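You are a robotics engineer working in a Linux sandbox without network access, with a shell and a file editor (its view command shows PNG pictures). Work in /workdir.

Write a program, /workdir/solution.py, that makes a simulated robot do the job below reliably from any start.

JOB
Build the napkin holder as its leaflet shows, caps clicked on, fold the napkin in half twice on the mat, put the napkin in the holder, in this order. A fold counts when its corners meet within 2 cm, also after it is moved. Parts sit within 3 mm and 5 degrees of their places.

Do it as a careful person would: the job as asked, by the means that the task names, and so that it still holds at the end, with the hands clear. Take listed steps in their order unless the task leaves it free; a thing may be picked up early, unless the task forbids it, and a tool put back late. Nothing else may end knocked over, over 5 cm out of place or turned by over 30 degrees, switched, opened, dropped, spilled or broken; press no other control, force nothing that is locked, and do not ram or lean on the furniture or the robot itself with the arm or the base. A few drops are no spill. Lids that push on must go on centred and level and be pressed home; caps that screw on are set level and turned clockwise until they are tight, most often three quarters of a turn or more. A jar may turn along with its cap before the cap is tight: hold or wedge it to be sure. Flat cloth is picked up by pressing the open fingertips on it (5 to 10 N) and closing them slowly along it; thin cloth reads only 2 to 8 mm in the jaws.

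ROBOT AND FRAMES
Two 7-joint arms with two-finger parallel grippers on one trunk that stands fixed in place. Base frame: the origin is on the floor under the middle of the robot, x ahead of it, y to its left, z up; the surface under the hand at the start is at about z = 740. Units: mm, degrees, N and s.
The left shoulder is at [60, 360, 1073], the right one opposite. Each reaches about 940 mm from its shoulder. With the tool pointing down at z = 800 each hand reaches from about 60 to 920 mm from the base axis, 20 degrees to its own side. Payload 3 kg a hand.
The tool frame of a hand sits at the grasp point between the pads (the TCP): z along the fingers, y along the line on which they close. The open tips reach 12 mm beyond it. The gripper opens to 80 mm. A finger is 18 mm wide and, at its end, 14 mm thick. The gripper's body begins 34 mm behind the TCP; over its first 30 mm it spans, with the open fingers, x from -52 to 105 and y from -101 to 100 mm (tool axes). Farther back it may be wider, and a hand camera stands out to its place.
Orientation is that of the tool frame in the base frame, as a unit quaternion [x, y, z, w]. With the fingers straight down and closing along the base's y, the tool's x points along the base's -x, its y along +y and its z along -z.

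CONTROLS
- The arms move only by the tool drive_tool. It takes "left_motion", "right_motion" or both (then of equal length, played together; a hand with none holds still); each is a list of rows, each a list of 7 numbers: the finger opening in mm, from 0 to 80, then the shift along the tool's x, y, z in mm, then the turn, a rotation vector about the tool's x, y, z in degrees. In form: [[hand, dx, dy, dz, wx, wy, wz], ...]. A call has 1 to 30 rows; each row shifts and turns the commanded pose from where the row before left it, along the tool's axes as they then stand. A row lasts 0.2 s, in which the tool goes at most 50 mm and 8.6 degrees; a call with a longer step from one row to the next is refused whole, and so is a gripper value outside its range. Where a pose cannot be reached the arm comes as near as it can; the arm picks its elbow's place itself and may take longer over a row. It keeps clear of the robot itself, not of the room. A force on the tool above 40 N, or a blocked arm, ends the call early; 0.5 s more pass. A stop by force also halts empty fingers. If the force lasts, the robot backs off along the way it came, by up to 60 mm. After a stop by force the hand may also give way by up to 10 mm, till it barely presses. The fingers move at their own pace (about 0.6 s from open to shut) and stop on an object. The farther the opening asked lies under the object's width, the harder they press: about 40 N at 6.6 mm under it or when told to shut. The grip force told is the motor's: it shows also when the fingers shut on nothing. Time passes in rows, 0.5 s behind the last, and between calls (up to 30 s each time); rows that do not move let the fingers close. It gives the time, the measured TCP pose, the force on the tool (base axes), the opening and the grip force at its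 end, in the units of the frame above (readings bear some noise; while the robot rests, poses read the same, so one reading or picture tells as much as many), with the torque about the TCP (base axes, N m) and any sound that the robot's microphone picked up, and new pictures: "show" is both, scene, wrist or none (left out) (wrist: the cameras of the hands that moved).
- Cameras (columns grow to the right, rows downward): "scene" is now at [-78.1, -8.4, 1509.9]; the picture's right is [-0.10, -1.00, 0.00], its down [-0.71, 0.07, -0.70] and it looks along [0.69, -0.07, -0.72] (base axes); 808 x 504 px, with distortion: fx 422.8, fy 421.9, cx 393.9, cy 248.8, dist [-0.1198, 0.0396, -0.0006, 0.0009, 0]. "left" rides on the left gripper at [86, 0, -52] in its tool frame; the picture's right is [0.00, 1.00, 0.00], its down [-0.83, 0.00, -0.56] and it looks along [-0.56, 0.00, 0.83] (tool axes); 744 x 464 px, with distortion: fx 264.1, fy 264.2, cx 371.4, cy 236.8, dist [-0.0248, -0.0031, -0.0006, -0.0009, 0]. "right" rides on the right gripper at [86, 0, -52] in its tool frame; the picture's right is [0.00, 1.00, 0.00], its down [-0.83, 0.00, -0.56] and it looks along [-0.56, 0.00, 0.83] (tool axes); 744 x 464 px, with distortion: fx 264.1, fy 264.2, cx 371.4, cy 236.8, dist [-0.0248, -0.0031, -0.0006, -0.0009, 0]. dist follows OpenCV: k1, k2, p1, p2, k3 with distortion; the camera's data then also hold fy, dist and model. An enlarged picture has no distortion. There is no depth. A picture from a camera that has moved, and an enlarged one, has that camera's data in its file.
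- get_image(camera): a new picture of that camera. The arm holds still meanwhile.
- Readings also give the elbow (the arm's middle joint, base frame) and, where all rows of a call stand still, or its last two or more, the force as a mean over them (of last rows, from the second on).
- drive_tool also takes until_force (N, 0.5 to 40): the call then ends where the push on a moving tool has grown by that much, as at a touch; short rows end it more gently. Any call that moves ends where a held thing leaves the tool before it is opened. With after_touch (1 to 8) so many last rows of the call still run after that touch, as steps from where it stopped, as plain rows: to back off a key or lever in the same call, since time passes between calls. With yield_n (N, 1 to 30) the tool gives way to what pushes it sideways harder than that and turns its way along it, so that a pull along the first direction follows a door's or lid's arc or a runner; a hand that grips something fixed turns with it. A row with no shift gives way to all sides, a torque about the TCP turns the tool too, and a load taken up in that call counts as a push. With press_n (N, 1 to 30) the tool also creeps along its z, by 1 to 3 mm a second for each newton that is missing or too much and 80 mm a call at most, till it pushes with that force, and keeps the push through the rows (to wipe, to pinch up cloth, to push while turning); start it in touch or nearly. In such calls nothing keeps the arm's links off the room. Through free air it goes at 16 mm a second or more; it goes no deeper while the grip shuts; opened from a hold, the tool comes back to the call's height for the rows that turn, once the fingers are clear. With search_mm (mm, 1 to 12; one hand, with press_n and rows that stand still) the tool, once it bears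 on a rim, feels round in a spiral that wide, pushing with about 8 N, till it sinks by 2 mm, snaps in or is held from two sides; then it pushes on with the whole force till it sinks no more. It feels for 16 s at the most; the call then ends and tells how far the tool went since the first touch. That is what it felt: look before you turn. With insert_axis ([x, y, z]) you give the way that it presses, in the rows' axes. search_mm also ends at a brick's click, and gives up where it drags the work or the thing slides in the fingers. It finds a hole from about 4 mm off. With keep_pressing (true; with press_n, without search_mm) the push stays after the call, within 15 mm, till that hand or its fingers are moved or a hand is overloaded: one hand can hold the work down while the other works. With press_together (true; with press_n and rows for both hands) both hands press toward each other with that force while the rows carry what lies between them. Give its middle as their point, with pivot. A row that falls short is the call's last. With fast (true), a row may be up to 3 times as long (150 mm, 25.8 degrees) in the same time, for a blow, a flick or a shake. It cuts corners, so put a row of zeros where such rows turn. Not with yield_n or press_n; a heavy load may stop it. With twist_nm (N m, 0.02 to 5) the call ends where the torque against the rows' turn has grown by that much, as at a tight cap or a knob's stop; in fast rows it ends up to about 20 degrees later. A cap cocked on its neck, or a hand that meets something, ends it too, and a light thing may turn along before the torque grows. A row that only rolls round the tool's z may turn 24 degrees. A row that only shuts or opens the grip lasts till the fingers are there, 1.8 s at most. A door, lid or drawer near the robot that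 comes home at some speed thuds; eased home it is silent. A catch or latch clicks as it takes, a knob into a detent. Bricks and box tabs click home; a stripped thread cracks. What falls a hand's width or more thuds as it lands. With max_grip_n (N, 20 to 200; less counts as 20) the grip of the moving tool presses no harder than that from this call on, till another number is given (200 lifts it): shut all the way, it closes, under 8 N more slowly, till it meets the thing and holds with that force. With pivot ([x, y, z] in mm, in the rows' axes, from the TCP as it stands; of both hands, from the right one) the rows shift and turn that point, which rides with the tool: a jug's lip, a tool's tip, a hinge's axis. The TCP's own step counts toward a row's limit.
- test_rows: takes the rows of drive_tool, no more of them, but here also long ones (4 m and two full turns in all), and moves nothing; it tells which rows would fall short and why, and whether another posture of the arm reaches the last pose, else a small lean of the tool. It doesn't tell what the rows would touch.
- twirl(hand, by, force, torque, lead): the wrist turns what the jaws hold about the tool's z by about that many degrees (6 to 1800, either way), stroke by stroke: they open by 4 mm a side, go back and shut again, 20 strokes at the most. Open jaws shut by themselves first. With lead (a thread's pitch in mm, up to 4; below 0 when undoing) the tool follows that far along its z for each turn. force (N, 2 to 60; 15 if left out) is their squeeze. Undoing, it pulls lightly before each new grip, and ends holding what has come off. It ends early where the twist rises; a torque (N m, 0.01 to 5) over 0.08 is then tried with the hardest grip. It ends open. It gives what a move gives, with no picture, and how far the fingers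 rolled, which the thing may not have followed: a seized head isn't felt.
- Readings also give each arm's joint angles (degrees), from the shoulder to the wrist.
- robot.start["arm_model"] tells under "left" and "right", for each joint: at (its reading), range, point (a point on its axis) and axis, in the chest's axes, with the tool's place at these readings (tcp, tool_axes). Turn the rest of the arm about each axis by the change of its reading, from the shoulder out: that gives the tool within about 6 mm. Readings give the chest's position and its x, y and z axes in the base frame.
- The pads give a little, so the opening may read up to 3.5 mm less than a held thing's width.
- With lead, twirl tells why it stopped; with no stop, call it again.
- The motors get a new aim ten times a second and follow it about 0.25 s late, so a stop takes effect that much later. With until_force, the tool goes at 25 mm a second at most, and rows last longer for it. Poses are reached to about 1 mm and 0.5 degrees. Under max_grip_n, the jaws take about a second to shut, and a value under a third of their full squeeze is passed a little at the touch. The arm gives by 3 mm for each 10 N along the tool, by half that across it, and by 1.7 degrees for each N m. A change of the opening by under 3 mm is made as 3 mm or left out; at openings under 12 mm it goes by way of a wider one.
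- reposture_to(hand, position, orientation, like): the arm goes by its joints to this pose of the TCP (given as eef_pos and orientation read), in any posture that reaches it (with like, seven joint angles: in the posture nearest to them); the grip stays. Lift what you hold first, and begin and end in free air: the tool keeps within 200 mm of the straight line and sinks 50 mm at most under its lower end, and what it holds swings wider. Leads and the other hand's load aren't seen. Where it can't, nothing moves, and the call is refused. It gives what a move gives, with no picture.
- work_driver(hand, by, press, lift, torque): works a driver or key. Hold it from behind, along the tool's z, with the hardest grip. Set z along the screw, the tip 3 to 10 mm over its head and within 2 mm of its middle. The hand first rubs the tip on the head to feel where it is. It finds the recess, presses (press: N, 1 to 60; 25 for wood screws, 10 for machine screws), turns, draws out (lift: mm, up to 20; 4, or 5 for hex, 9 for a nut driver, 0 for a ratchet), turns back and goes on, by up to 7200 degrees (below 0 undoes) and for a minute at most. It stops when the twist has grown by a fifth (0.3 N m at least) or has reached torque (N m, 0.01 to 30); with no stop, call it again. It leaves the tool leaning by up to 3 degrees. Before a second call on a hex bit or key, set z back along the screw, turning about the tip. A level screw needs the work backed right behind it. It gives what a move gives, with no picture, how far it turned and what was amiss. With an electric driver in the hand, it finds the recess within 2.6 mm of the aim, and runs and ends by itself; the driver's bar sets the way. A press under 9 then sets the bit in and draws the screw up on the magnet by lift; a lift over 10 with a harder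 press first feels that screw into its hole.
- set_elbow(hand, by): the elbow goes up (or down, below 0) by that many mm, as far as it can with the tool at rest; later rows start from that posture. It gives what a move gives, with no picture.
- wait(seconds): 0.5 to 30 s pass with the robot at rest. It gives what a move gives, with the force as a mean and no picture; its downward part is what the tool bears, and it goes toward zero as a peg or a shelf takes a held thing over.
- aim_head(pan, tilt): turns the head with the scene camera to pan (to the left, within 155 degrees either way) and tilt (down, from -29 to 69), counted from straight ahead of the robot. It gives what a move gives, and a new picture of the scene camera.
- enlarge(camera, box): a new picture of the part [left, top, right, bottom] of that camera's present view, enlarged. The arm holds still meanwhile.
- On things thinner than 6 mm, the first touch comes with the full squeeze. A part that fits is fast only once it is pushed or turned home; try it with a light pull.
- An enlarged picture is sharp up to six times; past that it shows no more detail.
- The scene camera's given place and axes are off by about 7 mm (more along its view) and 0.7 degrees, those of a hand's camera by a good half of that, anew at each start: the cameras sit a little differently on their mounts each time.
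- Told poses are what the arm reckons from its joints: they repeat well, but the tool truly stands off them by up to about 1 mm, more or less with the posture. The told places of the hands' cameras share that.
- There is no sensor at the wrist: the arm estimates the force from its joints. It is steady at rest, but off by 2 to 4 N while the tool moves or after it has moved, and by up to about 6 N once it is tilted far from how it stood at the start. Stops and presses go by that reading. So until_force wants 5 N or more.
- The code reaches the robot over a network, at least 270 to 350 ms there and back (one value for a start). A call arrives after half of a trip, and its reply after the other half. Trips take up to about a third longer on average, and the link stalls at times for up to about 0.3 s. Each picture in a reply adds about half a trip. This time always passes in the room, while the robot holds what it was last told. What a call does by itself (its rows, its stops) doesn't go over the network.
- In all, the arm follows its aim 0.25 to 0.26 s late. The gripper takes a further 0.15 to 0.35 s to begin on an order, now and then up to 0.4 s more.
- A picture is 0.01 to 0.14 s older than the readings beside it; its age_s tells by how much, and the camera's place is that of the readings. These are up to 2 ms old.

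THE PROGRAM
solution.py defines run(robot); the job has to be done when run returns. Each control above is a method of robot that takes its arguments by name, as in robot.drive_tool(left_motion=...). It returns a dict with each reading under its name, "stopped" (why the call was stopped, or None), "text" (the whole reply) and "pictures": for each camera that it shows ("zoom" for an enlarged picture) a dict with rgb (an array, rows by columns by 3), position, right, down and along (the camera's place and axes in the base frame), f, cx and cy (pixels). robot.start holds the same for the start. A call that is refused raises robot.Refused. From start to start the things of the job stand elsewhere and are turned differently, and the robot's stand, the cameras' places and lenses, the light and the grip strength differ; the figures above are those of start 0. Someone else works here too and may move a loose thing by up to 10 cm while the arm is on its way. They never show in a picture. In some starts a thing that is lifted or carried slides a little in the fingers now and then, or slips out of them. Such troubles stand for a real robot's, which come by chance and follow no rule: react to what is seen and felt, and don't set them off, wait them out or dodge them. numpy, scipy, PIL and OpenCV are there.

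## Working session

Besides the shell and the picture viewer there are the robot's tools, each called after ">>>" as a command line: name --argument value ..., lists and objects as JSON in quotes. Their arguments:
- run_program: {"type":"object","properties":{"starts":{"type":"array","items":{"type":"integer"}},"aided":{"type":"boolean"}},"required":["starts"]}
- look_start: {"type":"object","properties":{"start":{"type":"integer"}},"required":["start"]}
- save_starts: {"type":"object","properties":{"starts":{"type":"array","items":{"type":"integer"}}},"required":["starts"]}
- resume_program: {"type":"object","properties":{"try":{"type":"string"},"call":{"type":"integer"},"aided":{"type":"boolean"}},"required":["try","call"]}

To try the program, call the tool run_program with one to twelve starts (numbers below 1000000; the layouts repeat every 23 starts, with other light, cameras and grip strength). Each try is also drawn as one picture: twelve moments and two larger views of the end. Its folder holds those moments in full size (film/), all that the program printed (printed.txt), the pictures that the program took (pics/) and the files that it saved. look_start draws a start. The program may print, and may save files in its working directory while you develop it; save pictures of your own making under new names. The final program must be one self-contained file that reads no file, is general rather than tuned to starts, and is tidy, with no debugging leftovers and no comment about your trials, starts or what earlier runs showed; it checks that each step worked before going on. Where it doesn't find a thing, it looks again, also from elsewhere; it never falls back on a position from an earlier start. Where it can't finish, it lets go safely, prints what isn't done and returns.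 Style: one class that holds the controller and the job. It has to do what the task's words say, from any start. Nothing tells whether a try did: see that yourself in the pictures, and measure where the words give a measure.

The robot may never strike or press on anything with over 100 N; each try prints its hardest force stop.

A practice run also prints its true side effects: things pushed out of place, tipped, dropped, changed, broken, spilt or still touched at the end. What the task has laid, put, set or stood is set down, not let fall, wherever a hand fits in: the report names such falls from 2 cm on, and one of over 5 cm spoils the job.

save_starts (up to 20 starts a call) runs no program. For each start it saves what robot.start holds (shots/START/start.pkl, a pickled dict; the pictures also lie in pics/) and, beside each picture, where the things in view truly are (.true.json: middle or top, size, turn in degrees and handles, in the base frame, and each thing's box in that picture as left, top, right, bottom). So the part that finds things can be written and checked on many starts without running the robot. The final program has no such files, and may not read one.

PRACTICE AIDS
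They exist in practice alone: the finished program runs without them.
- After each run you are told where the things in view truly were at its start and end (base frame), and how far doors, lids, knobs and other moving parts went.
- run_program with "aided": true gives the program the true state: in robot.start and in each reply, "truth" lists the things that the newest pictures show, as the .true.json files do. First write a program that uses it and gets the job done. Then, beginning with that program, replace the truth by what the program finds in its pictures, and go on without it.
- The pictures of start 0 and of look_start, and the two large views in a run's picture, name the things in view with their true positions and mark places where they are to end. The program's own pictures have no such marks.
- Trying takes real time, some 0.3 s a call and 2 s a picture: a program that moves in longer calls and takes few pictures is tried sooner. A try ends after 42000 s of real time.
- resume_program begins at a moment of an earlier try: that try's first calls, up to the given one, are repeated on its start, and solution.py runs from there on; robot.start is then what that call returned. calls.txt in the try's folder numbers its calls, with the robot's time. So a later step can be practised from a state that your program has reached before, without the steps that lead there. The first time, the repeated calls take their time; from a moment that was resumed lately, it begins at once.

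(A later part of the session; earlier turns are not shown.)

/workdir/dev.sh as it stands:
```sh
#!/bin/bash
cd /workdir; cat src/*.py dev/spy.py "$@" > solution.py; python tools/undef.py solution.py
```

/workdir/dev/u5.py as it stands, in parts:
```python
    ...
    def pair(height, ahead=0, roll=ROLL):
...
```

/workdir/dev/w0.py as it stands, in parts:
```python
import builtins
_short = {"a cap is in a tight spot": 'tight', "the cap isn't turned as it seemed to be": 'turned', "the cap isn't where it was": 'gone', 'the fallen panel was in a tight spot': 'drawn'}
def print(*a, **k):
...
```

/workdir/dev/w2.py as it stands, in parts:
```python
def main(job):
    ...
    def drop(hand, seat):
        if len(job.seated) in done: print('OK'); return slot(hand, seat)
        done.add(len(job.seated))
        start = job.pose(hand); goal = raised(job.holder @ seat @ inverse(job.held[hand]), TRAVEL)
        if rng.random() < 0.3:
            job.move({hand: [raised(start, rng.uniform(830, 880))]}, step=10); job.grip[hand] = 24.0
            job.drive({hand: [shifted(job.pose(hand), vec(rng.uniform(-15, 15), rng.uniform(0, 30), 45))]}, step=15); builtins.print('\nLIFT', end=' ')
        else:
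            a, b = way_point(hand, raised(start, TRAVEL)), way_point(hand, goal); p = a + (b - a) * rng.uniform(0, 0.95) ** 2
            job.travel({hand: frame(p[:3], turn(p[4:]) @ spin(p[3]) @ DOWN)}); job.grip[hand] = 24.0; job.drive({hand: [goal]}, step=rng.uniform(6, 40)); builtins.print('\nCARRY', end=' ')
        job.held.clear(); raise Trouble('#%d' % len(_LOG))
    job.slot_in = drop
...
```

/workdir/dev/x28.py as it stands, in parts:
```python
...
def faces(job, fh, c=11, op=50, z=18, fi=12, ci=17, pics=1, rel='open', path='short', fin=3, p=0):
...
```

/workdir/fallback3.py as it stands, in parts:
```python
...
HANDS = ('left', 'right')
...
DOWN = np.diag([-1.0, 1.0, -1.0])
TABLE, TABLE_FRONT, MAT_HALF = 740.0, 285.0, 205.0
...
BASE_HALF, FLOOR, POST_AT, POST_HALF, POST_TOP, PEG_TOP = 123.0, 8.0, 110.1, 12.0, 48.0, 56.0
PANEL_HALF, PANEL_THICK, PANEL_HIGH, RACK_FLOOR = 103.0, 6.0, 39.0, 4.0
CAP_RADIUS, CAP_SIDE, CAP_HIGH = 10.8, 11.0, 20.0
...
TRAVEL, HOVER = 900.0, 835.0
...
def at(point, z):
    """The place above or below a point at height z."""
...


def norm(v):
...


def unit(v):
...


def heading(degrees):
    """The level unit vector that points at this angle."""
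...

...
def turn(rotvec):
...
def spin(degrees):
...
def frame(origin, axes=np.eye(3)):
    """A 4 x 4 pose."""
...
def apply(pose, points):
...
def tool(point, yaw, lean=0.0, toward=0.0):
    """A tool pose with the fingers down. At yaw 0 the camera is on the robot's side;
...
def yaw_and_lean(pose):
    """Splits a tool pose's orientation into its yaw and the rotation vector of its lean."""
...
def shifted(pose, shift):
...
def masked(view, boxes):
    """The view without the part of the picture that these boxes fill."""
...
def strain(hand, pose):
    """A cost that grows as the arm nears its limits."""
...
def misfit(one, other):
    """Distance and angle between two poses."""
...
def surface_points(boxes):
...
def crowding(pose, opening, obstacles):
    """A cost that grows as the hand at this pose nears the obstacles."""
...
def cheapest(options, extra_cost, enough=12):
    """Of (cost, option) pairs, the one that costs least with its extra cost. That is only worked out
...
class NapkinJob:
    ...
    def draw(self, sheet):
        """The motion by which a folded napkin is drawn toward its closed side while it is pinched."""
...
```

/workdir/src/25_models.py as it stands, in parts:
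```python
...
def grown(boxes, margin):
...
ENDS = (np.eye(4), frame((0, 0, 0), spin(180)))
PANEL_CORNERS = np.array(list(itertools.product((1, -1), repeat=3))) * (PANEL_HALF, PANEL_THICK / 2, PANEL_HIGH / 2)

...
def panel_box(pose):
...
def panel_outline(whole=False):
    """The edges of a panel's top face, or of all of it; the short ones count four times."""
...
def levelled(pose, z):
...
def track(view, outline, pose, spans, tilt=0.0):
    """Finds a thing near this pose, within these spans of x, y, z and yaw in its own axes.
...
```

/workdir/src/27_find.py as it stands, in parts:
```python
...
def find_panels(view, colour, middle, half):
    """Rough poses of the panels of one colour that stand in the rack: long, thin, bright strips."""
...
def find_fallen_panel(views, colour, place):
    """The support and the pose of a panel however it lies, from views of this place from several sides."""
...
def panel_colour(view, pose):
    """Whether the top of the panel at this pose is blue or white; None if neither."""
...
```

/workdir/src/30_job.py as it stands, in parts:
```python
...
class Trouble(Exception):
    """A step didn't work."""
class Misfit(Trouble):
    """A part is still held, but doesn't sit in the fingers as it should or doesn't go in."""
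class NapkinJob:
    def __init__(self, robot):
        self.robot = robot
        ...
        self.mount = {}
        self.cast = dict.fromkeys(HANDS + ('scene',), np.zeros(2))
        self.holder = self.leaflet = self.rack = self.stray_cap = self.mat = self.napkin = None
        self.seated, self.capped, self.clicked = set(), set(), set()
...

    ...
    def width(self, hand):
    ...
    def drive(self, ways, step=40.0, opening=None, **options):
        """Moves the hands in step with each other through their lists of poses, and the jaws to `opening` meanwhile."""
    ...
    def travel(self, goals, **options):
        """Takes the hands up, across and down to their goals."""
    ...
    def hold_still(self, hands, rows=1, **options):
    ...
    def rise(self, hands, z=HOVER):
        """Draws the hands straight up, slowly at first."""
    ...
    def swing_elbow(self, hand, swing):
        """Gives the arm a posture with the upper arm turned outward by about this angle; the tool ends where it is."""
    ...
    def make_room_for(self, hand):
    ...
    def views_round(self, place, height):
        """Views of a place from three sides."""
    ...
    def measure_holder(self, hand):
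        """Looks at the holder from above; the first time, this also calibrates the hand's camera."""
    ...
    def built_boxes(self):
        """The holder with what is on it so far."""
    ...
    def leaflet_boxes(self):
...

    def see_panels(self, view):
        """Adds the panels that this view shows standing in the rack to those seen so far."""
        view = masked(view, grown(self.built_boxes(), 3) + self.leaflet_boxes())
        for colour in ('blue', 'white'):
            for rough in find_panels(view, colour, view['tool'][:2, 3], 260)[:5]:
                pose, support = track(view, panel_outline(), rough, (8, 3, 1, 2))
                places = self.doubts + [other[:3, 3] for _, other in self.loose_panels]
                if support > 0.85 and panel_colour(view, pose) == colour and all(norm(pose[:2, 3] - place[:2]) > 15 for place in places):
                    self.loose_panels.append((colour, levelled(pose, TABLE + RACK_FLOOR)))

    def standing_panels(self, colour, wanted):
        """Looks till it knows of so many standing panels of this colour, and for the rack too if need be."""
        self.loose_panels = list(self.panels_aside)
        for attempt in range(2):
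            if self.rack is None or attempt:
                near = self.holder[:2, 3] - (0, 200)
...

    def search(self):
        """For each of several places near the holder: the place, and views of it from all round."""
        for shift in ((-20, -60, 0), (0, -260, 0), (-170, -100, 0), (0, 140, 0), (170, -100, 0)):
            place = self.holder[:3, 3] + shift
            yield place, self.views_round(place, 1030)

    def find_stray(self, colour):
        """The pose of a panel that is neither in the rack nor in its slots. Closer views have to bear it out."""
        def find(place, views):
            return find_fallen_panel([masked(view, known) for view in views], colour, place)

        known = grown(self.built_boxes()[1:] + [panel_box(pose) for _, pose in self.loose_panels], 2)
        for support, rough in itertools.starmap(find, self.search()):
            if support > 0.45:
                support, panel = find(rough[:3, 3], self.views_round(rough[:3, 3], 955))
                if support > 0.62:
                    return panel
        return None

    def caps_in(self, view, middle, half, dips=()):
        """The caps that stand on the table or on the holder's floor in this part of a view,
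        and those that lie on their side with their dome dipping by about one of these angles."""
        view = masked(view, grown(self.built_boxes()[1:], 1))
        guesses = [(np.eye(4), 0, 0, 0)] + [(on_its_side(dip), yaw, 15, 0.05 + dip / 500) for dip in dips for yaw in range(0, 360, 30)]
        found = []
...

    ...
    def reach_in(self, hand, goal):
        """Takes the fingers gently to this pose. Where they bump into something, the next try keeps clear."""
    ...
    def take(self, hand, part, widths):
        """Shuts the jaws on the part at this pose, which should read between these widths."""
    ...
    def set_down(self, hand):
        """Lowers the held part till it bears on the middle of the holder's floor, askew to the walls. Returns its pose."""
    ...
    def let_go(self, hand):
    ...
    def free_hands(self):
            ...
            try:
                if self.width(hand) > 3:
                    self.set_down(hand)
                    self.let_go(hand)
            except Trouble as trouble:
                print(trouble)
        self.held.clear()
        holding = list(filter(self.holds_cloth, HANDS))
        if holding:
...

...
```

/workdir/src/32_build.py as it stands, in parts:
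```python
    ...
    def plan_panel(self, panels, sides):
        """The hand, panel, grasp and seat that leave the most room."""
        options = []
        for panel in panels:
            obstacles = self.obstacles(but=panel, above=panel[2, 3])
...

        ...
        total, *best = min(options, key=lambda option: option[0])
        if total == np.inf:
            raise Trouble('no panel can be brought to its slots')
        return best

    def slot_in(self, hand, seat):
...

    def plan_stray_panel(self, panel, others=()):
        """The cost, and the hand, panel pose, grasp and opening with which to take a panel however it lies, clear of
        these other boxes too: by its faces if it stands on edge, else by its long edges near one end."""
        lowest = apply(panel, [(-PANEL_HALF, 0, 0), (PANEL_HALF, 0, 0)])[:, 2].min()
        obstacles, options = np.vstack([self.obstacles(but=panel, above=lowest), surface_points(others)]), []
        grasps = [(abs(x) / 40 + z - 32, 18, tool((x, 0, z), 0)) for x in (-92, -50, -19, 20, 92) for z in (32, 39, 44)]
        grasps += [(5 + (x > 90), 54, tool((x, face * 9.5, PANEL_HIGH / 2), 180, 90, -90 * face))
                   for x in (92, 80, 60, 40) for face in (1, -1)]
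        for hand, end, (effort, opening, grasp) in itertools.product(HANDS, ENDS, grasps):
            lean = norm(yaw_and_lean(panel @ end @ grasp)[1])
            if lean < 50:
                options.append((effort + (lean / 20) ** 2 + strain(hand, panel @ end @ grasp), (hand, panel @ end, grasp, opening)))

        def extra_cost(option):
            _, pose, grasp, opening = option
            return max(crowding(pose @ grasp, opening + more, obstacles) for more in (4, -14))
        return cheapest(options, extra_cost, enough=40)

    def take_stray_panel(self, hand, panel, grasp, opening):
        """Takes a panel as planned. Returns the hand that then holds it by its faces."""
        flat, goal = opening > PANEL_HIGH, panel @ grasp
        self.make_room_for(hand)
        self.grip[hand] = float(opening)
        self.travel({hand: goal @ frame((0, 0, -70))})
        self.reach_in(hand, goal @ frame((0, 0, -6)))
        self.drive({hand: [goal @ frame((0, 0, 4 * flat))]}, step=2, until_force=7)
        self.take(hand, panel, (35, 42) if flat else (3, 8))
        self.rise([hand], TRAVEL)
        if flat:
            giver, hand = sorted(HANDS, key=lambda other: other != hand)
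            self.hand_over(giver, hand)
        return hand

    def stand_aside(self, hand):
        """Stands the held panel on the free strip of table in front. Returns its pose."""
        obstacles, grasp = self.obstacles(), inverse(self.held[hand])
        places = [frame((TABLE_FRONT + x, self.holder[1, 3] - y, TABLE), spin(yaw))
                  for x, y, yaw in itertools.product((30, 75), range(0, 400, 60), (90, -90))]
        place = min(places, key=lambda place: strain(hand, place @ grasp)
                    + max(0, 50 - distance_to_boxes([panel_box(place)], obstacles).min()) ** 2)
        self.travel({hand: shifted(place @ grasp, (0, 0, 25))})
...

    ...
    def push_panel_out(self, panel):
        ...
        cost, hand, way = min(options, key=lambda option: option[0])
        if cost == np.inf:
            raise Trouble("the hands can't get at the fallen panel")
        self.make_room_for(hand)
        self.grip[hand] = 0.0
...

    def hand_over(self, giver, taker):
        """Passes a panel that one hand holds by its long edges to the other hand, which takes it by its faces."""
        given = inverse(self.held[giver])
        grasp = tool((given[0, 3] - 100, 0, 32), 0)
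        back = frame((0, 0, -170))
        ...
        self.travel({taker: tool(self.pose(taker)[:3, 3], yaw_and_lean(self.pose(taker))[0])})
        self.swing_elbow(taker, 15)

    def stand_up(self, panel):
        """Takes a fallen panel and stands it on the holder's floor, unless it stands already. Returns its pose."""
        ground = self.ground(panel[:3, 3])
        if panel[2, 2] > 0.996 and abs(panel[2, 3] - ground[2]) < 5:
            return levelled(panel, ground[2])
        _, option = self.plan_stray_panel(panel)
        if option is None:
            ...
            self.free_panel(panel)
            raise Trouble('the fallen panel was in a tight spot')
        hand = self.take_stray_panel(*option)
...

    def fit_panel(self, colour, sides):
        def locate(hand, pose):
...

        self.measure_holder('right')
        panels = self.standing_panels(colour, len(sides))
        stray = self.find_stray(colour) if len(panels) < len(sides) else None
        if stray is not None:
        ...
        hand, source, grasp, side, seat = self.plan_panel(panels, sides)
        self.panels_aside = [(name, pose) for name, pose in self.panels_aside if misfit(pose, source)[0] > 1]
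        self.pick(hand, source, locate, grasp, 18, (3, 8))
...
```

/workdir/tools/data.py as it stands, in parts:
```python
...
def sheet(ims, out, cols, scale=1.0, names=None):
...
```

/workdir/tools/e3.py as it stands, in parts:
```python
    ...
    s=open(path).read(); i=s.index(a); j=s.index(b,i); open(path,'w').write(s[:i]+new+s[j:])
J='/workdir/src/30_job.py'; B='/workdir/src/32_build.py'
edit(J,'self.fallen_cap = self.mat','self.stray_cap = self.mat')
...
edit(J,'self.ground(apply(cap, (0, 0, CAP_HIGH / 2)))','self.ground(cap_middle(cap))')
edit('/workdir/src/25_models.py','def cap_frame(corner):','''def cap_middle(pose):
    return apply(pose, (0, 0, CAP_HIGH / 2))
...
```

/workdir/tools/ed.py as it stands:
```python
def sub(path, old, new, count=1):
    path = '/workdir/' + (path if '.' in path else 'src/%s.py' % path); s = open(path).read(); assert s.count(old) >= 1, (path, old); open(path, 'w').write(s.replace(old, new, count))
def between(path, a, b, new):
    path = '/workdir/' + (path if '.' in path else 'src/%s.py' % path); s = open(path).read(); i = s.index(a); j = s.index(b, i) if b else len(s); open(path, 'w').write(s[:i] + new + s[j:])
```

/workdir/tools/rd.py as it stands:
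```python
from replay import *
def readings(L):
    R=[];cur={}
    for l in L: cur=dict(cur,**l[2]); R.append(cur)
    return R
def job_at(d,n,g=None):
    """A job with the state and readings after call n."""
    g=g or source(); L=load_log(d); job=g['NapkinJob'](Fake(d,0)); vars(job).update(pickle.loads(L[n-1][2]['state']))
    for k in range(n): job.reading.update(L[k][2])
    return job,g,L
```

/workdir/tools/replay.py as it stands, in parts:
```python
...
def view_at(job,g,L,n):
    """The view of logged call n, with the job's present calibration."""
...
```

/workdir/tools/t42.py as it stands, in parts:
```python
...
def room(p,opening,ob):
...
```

```bash
cd /workdir/tools && python - <<'E'
from ed import *
# lost place, and a sure reading of the jaws
sub('30_job','self.holder = self.leaflet = self.rack = self.stray_cap','self.holder = self.leaflet = self.rack = self.lost_at = self.stray_cap')
sub('30_job','''            try:
                if self.width(hand) > 3:
                    self.set_down(hand)
                    self.let_go(hand)
            except Trouble as trouble:
                print(trouble)
''','''            try:
                self.hold_still([hand], 3)
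                if self.width(hand) > 3:
                    self.set_down(hand)
                    self.let_go(hand)
            except Trouble as trouble:
                print(trouble)
            self.lost_at = at(self.pose(hand)[:3, 3], TABLE)
''')
between('30_job','    def search(self):','    def caps_in(','''    def search(self):
        """For the place where a part last left the hands, and then for several near the holder:
        the place, and views of it from all round."""
        shifts = ((-20, -60, 0), (0, -260, 0), (-170, -100, 0), (0, 140, 0), (170, -100, 0), (-170, -330, 0))
        for place in [self.lost_at] + [self.holder[:3, 3] + shift for shift in shifts]:
            if place is not None:
                yield place, self.views_round(place, 1030)

    def find_stray(self, colour):
        """The pose of a panel that is neither in the rack nor in its slots. Closer views have to bear it out."""
        def find(place, views):
            support, panel = find_fallen_panel([masked(view, known) for view in views], colour, place)
            new = all(misfit(middle, panel_box(panel)[0])[0] > 9 for middle, _ in known)
            return support * new, panel

        known = grown(self.built_boxes()[1:] + [panel_box(pose) for _, pose in self.loose_panels], 2)
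        for support, rough in itertools.starmap(find, self.search()):
            if support > 0.45:
                support, panel = find(rough[:3, 3], self.views_round(rough[:3, 3], 955))
                if support > 0.62:
                    return panel
        return None

''')
between('30_job','    def see_panels(','    def standing_panels(','''    def see_panels(self, view):
        """Adds the panels that this view shows standing in the rack, or on top of it, to those seen so far."""
        view, eye = masked(view, grown(self.built_boxes(), 3) + self.leaflet_boxes()), view['camera'][:3, 3]
        for colour in ('blue', 'white'):
            for rough in find_panels(view, colour, view['tool'][:2, 3], 260)[:5]:
                ray, fits = eye - apply(rough, (0, 0, PANEL_HIGH)), []
                for higher, handicap in ((0, 0), (RACK_TOP - RACK_FLOOR, 0.06)):
                    pose, support = track(view, panel_outline(), shifted(rough, higher * ray / ray[2]), (8, 3, 1, 2))
                    fits.append(((support - handicap) * (panel_colour(view, pose) == colour), levelled(pose, rough[2, 3] + higher)))
                support, pose = max(fits, key=lambda pair: pair[0])
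                places = self.doubts + [other[:3, 3] for _, other in self.loose_panels]
                if support > 0.85 and misfit(self.holder, pose)[0] < 560 and all(norm(pose[:2, 3] - place[:2]) > 15 for place in places):
                    self.loose_panels.append((colour, pose))

''')
sub('00_head','PANEL_HIGH, RACK_FLOOR = 103.0, 6.0, 39.0, 4.0','PANEL_HIGH, RACK_FLOOR, RACK_TOP = 103.0, 6.0, 39.0, 4.0, 16.0')
between('32_build','    def plan_stray_panel(','    def stand_aside(','''    def plan_stray_panel(self, panel, others=()):
        """The cost, and the hand, panel pose, grasp and opening with which to take a panel however it lies, clear of
        these other boxes too: by its faces if it stands on edge, by its long edges near one end if it lies flat,
        and from straight above if it leans too far for either."""
        lowest = apply(panel_box(panel)[0], PANEL_CORNERS)[:, 2].min()
        obstacles, options = np.vstack([self.obstacles(but=panel, above=lowest + 2), surface_points(others)]), []
        for hand, pose in itertools.product(HANDS, (panel @ end for end in ENDS)):
            face, roll = np.sign(pose[2, 1]), np.degrees(np.arcsin(np.clip(pose[2, 2], -1, 1)))
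            grasps = [(abs(x) / 40 + z - 32, 18, tool((x, 0, z), 0)) for x in (-92, -50, -19, 20, 92) for z in (32, 39, 44)]
            for x, (effort, askew) in itertools.product((92, 80, 60, 40), ((5, 0), (25, roll))):
                across = tool((x, 0, PANEL_HIGH / 2), 180, 90 - askew, -90 * face)
                grasps.append((effort + (x > 90), 54, across @ frame((0, 0, PANEL_HIGH / 2 * abs(heading(askew)[1]) - 9.5))))
            for effort, opening, grasp in grasps:
                lean = norm(yaw_and_lean(pose @ grasp)[1])
                if lean < 50 and apply(pose @ grasp, BODY_CORNERS)[:, 2].min() > TABLE + RACK_TOP + 3:
                    options.append((effort + (lean / 20) ** 2 + strain(hand, pose @ grasp), (hand, pose, grasp, opening)))

        def extra_cost(option):
            _, pose, grasp, opening = option
            return max(crowding(pose @ grasp, opening + more, obstacles) for more in (4, -14))
        return cheapest(options, extra_cost, enough=40)

    def take_stray_panel(self, hand, panel, grasp, opening):
        """Takes a panel as planned. Returns the hand that then holds it by its faces."""
        by_faces, goal = opening < PANEL_HIGH, panel @ grasp
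        self.make_room_for(hand)
        self.grip[hand] = float(opening)
        self.travel({hand: goal @ frame((0, 0, -70))})
        self.reach_in(hand, goal @ frame((0, 0, 0 if by_faces else -6)))
        if by_faces:
            self.take(hand, panel, (3, 8))
            self.rise([hand], TRAVEL)
            return hand
        self.drive({hand: [goal @ frame((0, 0, 4))]}, step=2, until_force=7)
        underside = frame(apply(self.pose(hand), (0, 0, 12)) - grasp[0, 3] * panel[:3, 0], goal[:3, :3] @ DOWN)
        self.take(hand, underside, (3, 42))
        self.rise([hand], TRAVEL)
        if abs(grasp[2, 1]) < 0.99 or self.width(hand) < 35:
            raise Misfit('the fallen panel is askew in the fingers')
        return self.hand_over(hand, grasp)

''')
sub('25_models','''PANEL_CORNERS =''','''BODY_CORNERS = np.array([(x, y, -34) for x in (22, -22) for y in (101, -101)] + [(105, y, -43) for y in (22, -22)])
PANEL_CORNERS =''')
between('32_build','    def hand_over(','        grasp = tool((given','''    def hand_over(self, giver, given):
        """Passes a panel that a hand holds by its long edges, with this grasp, to the other hand, which takes it
        by its faces. Returns that hand."""
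        taker, = set(HANDS) - {giver}
''')
sub('32_build','''        self.swing_elbow(taker, 15)
''','''        self.swing_elbow(taker, 15)
        return taker
''')
between('32_build','    def stand_up(','        _, option = self.plan_stray_panel(panel)','''    def stand_up(self, panel):
        """Takes a panel that has fallen or is in a tight spot, and stands it on the holder's floor. Returns its pose."""
''')
sub('32_build',"raise Trouble('the fallen panel was in a tight spot')","raise Trouble('a panel was in a tight spot')")
sub('32_build','''        """The hand, panel, grasp and seat that leave the most room."""
        options = []
''','''        """The hand, panel, grasp, side and seat that leave the most room, or None."""
        options = [(np.inf,)]
''')
sub('32_build','''        if total == np.inf:
            raise Trouble('no panel can be brought to its slots')
        return best
''','''        return best if total < np.inf else None
''')
between('32_build','''        self.measure_holder('right')
        panels = self.standing_panels''','        self.panels_aside = [(name','''        self.measure_holder('right')
        hand, source, grasp, side, seat = self.choose_panel(colour, sides)
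''')
sub('32_build','    def fit_panel(','''    def choose_panel(self, colour, sides):
        """The plan for the next panel of this colour. One that has fallen goes first."""
        panels = ready = self.standing_panels(colour, len(sides))
        stray = self.find_stray(colour) if len(panels) < len(sides) else None
        if stray is not None:
            ground = self.ground(stray[:3, 3])[2]
            stands = stray[2, 2] > 0.996 and abs(stray[2, 3] - ground) < 5
            panels, ready = [stray], [levelled(stray, ground)] if stands else []
        if not panels:
            self.doubts.clear()
            raise Trouble(f'no {colour} panel is found')
        plan = self.plan_panel(ready, sides)
        if plan is None:
            plan = self.plan_panel([self.stand_up(min(panels, key=lambda panel: self.plan_stray_panel(panel)[0]))], sides)
        if plan is None:
            raise Trouble('no panel can be brought to its slots')
        return plan

    def fit_panel(''')
sub('32_build','''        if cost == np.inf:
            raise Trouble("the hands can't get at the fallen panel")''','''        if cost == np.inf:
            self.doubts.append(middle)
            raise Trouble("the hands can't get at the panel")''')
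sub('dev/w0.py',"'the fallen panel was in a tight spot': 'drawn'","'a panel was in a tight spot': 'freed'")
sub('dev/w2.py',"job.drive({hand: [goal]}, step=rng.uniform(6, 40))","st = rng.uniform(6, 40); job.drive({hand: [shifted(job.pose(hand), 2.9 * st * unit(goal[:3, 3] - job.pose(hand)[:3, 3]))]}, step=st)")
sub('dev/w2.py',"job.held.clear(); raise","job.grip[hand] = 0.0; raise")
E
grep -n "plan\b" ../src/32_build.py | head; python t48.py 277_start1013 2>&1 | head -8; python - <<'E'
from rd import *
g=source(); globals().update(g)
job,g,L=job_at('/workdir/runs/277_start1012',523,g)
for tilt in (61,-61,45,90,103,20):
    P=frame((477,-368,752),spin(-1)@turn((-tilt,0,0)))@frame((0,0,-19.5)); c,o=job.plan_stray_panel(P)
    if o: T=o[1]@o[2]; print(tilt,round(c,1),o[0],o[3],T[:3,3],yaw_and_lean(T))
    else: print(tilt,None)
for s,n in ((1011,70),(1016,83),(1014,20)):
    job,g,L=job_at('/workdir/runs/277_start%d'%s,n,g)
    while 'standing_panels' not in L[n-1][3] or L[n-1][1].get('camera')!='right': n+=1
    job.loose_panels=[]; job.see_panels(view_at(job,g,L,n)); print(s,[(c[0],p[:3,3].round().astype(int).tolist()) for c,p in job.loose_panels])
E
```

```text
187:        """The plan for the next panel of this colour. One that has fallen goes first."""
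197:        plan = self.plan_panel(ready, sides)
198:        if plan is None:
199:            plan = self.plan_panel([self.stand_up(min(panels, key=lambda panel: self.plan_stray_panel(panel)[0]))], sides)
200:        if plan is None:
202:        return plan
1013 55 b sup0.00 n1 0s d169 z764 tilt8
1013 62 b sup0.57 n3 1s d46 z764 tilt8 => [-17, -22, 5] tilt47
1013 69 b sup0.52 n4 1s d18 z764 tilt8 => [-17, -20, 2] tilt45
1013 116 b sup0.00 n1 0s d169 z764 tilt8
1013 123 b sup0.29 n8 1s d46 z764 tilt8
1013 130 b sup0.37 n6 1s d17 z764 tilt8
1013 143 b sup0.40 n3 1s d17 z764 tilt8
1013 184 b sup0.00 n1 0s d169 z764 tilt8
61 None
-61 None
45 None
90 9.1 right 54 [ 516.99 -368.7   761.5 ] (np.float64(179.0), array([0., 0., 0.]))
103 45.4 right 54 [ 417.01 -366.95  757.11] (np.float64(-1.0000000000000142), array([-0.,  0.,  0.]))
20 18.3 left 18 [ 385.16 -358.02  775.02] (np.float64(179.0), array([-20.  ,   0.35,   0.  ]))
1011 [('w', [624, -184, 744]), ('w', [633, -256, 744])]
1016 [('b', [594, -341, 744]), ('w', [597, -309, 744]), ('w', [598, -236, 744])]
1014 [('b', [616, -473, 744]), ('b', [578, -411, 744]), ('w', [597, -442, 744]), ('w', [564, -378, 744])]
```

```bash
cd /workdir/tools && sed -i 's/^        plan = self.plan_panel/        choice = self.plan_panel/; s/^            plan = self.plan_panel/            choice = self.plan_panel/; s/^        if plan is None:/        if choice is None:/; s/^        return plan$/        return choice/' ../src/32_build.py && cat > t52.py <<'E'
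from rd import *
g=source(); globals().update(g)
job,g,L=job_at('/workdir/runs/277_start1012',523,g); print(len(job.bumps),[(c[0],p[:3,3].round().astype(int).tolist()) for c,p in job.loose_panels]); job.bumps=[]
for tilt in (61,-61):
    P=frame((477,-368,752),spin(-1)@turn((-tilt,0,0)))@frame((0,0,-19.5)); c,o=job.plan_stray_panel(P)
    if o: T=o[1]@o[2]; print(tilt,round(c,1),o[0],o[3],T[:3,3],yaw_and_lean(T))
ims=[]
for s,n in ((1011,70),(1016,83),(1014,20)):
    job,g,L=job_at('/workdir/runs/277_start%d'%s,n,g)
    while 'standing_panels' not in L[n-1][3] or L[n-1][1].get('camera')!='right': n+=1
    v=view_at(job,g,L,n); im=[None]; out=[]
    def tr(view,o,p,sp):
        P,su=track(view,o,p,sp); out.append('%s %.2f'%(P[:3,3].round().astype(int).tolist(),su)); im[0]=draw(g,view,o,P,2,im[0],(255,0,0) if p[2,3]<750 else (0,0,255)); return P,su
    g['track']=tr
    job.loose_panels=[]; job.see_panels(v); print(s,v['tool'][:3,3],out); ims.append(im[0][20:680,520:970])
sheet(ims,'/workdir/v/a.png',3,1,[1,2,3])
E
python t52.py
```

```text
2 [('w', [533, -465, 744])]
61 48.6 right 54 [ 397.01 -366.6   752.05] (np.float64(-1.000000000000014), array([-0., -0.,  0.]))
-61 48.6 right 54 [ 397.01 -366.6   752.05] (np.float64(-1.0000000000000104), array([0., 0., 0.]))
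1011 [ 616.1 -217.7  909.8] ['[620, -209, 744] 0.84', '[619, -209, 756] 0.81', '[624, -184, 744] 1.00', '[625, -186, 756] 1.00', '[633, -256, 744] 1.00', '[618, -254, 756] 0.81', '[629, -344, 744] 0.53', '[624, -342, 756] 0.33', '[634, -399, 744] 0.43', '[619, -391, 756] 0.36', '[613, -210, 744] 0.68', '[610, -210, 756] 0.94']
1016 [ 582.3 -295.7  909.9] ['[594, -341, 744] 1.00', '[594, -338, 756] 1.00', '[597, -309, 744] 0.97', '[584, -307, 756] 0.83', '[597, -309, 744] 0.97', '[584, -307, 756] 0.83', '[598, -236, 744] 1.00', '[584, -240, 756] 0.81', '[630, -552, 744] 0.54', '[628, -535, 756] 0.67', '[625, -441, 744] 0.61', '[614, -432, 756] 0.47', '[627, -499, 744] 0.47', '[622, -485, 756] 0.52']
1014 [ 599.1 -472.5  909.4] ['[616, -473, 744] 1.00', '[615, -469, 756] 0.84', '[578, -411, 744] 1.00', '[568, -419, 756] 1.00', '[579, -454, 744] 0.76', '[586, -448, 756] 0.84', '[597, -442, 744] 1.00', '[597, -441, 756] 0.84', '[564, -378, 744] 1.00', '[560, -384, 756] 1.00', '[628, -665, 744] 0.47', '[622, -651, 756] 0.38', '[628, -553, 744] 0.55', '[617, -548, 756] 0.40', '[681, -723, 744] 0.37', '[667, -706, 756] 0.35']
```

View /workdir/v/a.png

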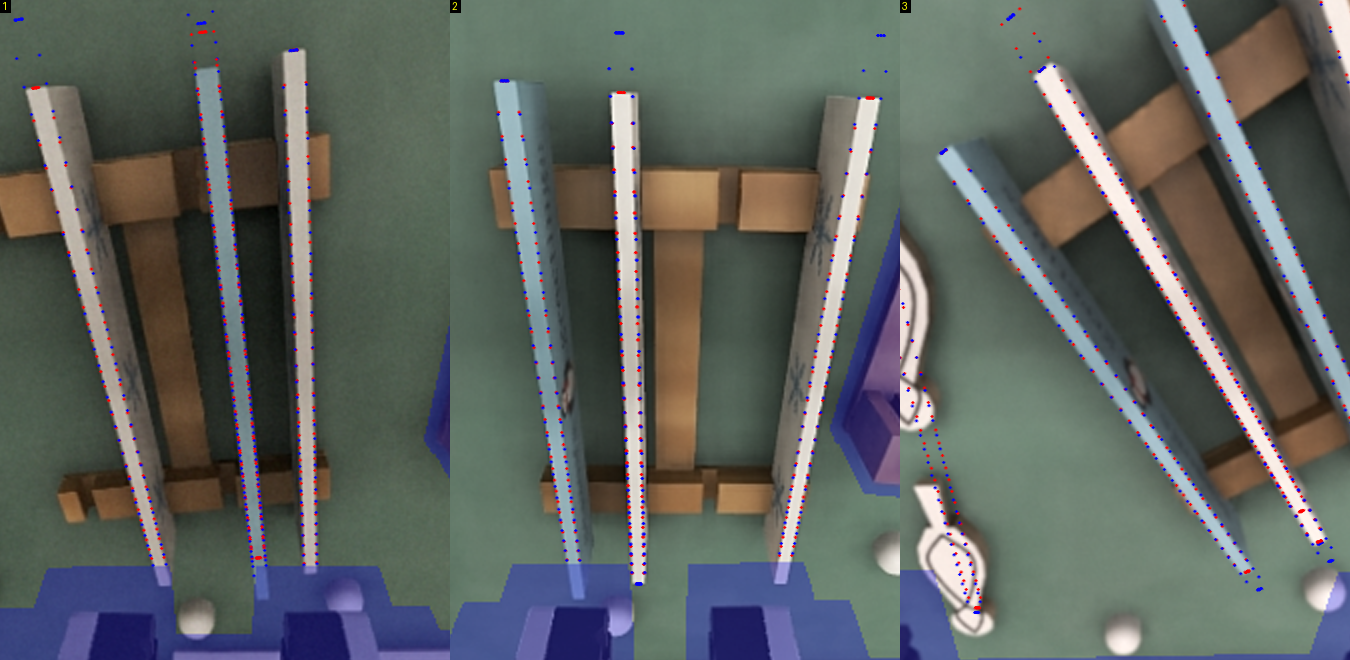

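```bash
cd /workdir/tools && python - <<'E'
from ed import *
between('30_job','    def see_panels(','    def standing_panels(','''    def see_panels(self, view):
        """Adds the panels that this view shows standing in the rack to those seen so far."""
        view = masked(view, grown(self.built_boxes(), 3) + self.leaflet_boxes())
        for colour in ('blue', 'white'):
            for rough in find_panels(view, colour, view['tool'][:2, 3], 260)[:5]:
                pose, support = track(view, panel_outline(), rough, (8, 3, 1, 2))
                places = self.doubts + [other[:3, 3] for _, other in self.loose_panels]
                new = all(norm(pose[:2, 3] - place[:2]) > 15 for place in places)
                if new and support > 0.85 and panel_colour(view, pose) == colour and misfit(self.holder, pose)[0] < 560:
                    self.loose_panels.append((colour, levelled(pose, TABLE + RACK_FLOOR)))

''')
between('30_job','    def find_stray(','    def caps_in(','''    def stray_in(self, views, colour, place, least):
        """The pose of a panel about this place that is none of those known, if the views bear it out so well."""
        known = grown(self.built_boxes()[1:] + [panel_box(pose) for _, pose in self.loose_panels], 2)
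        support, panel = find_fallen_panel([masked(view, known) for view in views], colour, place)
        new = all(misfit(middle, panel_box(panel)[0])[0] > 9 for middle, _ in known)
        return panel if new and support > least else None

    def measure_panel(self, colour, rough):
        """The pose of a panel however it lies, by close views of its rough place, or None."""
        return self.stray_in(self.views_round(rough[:3, 3], 955), colour, rough[:3, 3], 0.62)

    def find_stray(self, colour):
        """The pose of a panel that is neither in the rack nor in its slots, or None."""
        spotted = (self.stray_in(views, colour, place, 0.45) for place, views in self.search())
        panels = (self.measure_panel(colour, rough) for rough in spotted if rough is not None)
        return next((panel for panel in panels if panel is not None), None)

''')
between('32_build','    def choose_panel(','    def fit_panel(','''    def choose_panel(self, colour, sides):
        """The plan for the next panel of this colour. One that has fallen goes first."""
        panels = self.standing_panels(colour, len(sides))
        choice = self.plan_panel(panels, sides)
        stray = self.find_stray(colour) if len(panels) < len(sides) else None
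        if panels and choice is None and stray is None:
            rough = min(panels, key=lambda panel: self.plan_stray_panel(panel)[0])
            self.loose_panels = [(name, pose) for name, pose in self.loose_panels if pose is not rough]
            measured = self.measure_panel(colour, rough)
            stray = rough if measured is None else measured
        if stray is not None:
            ground = self.ground(stray[:3, 3])[2]
            standing = [levelled(stray, ground)] if stray[2, 2] > 0.996 and abs(stray[2, 3] - ground) < 5 else []
            choice = self.plan_panel(standing, sides) or self.plan_panel([self.stand_up(stray)], sides)
        if choice is None:
            self.doubts.clear()
            raise Trouble(f'no {colour} panel is found within reach')
        return choice

''')
E
cd .. && ./dev.sh dev/w0.py dev/w2.py
```

```text
(no output)
```

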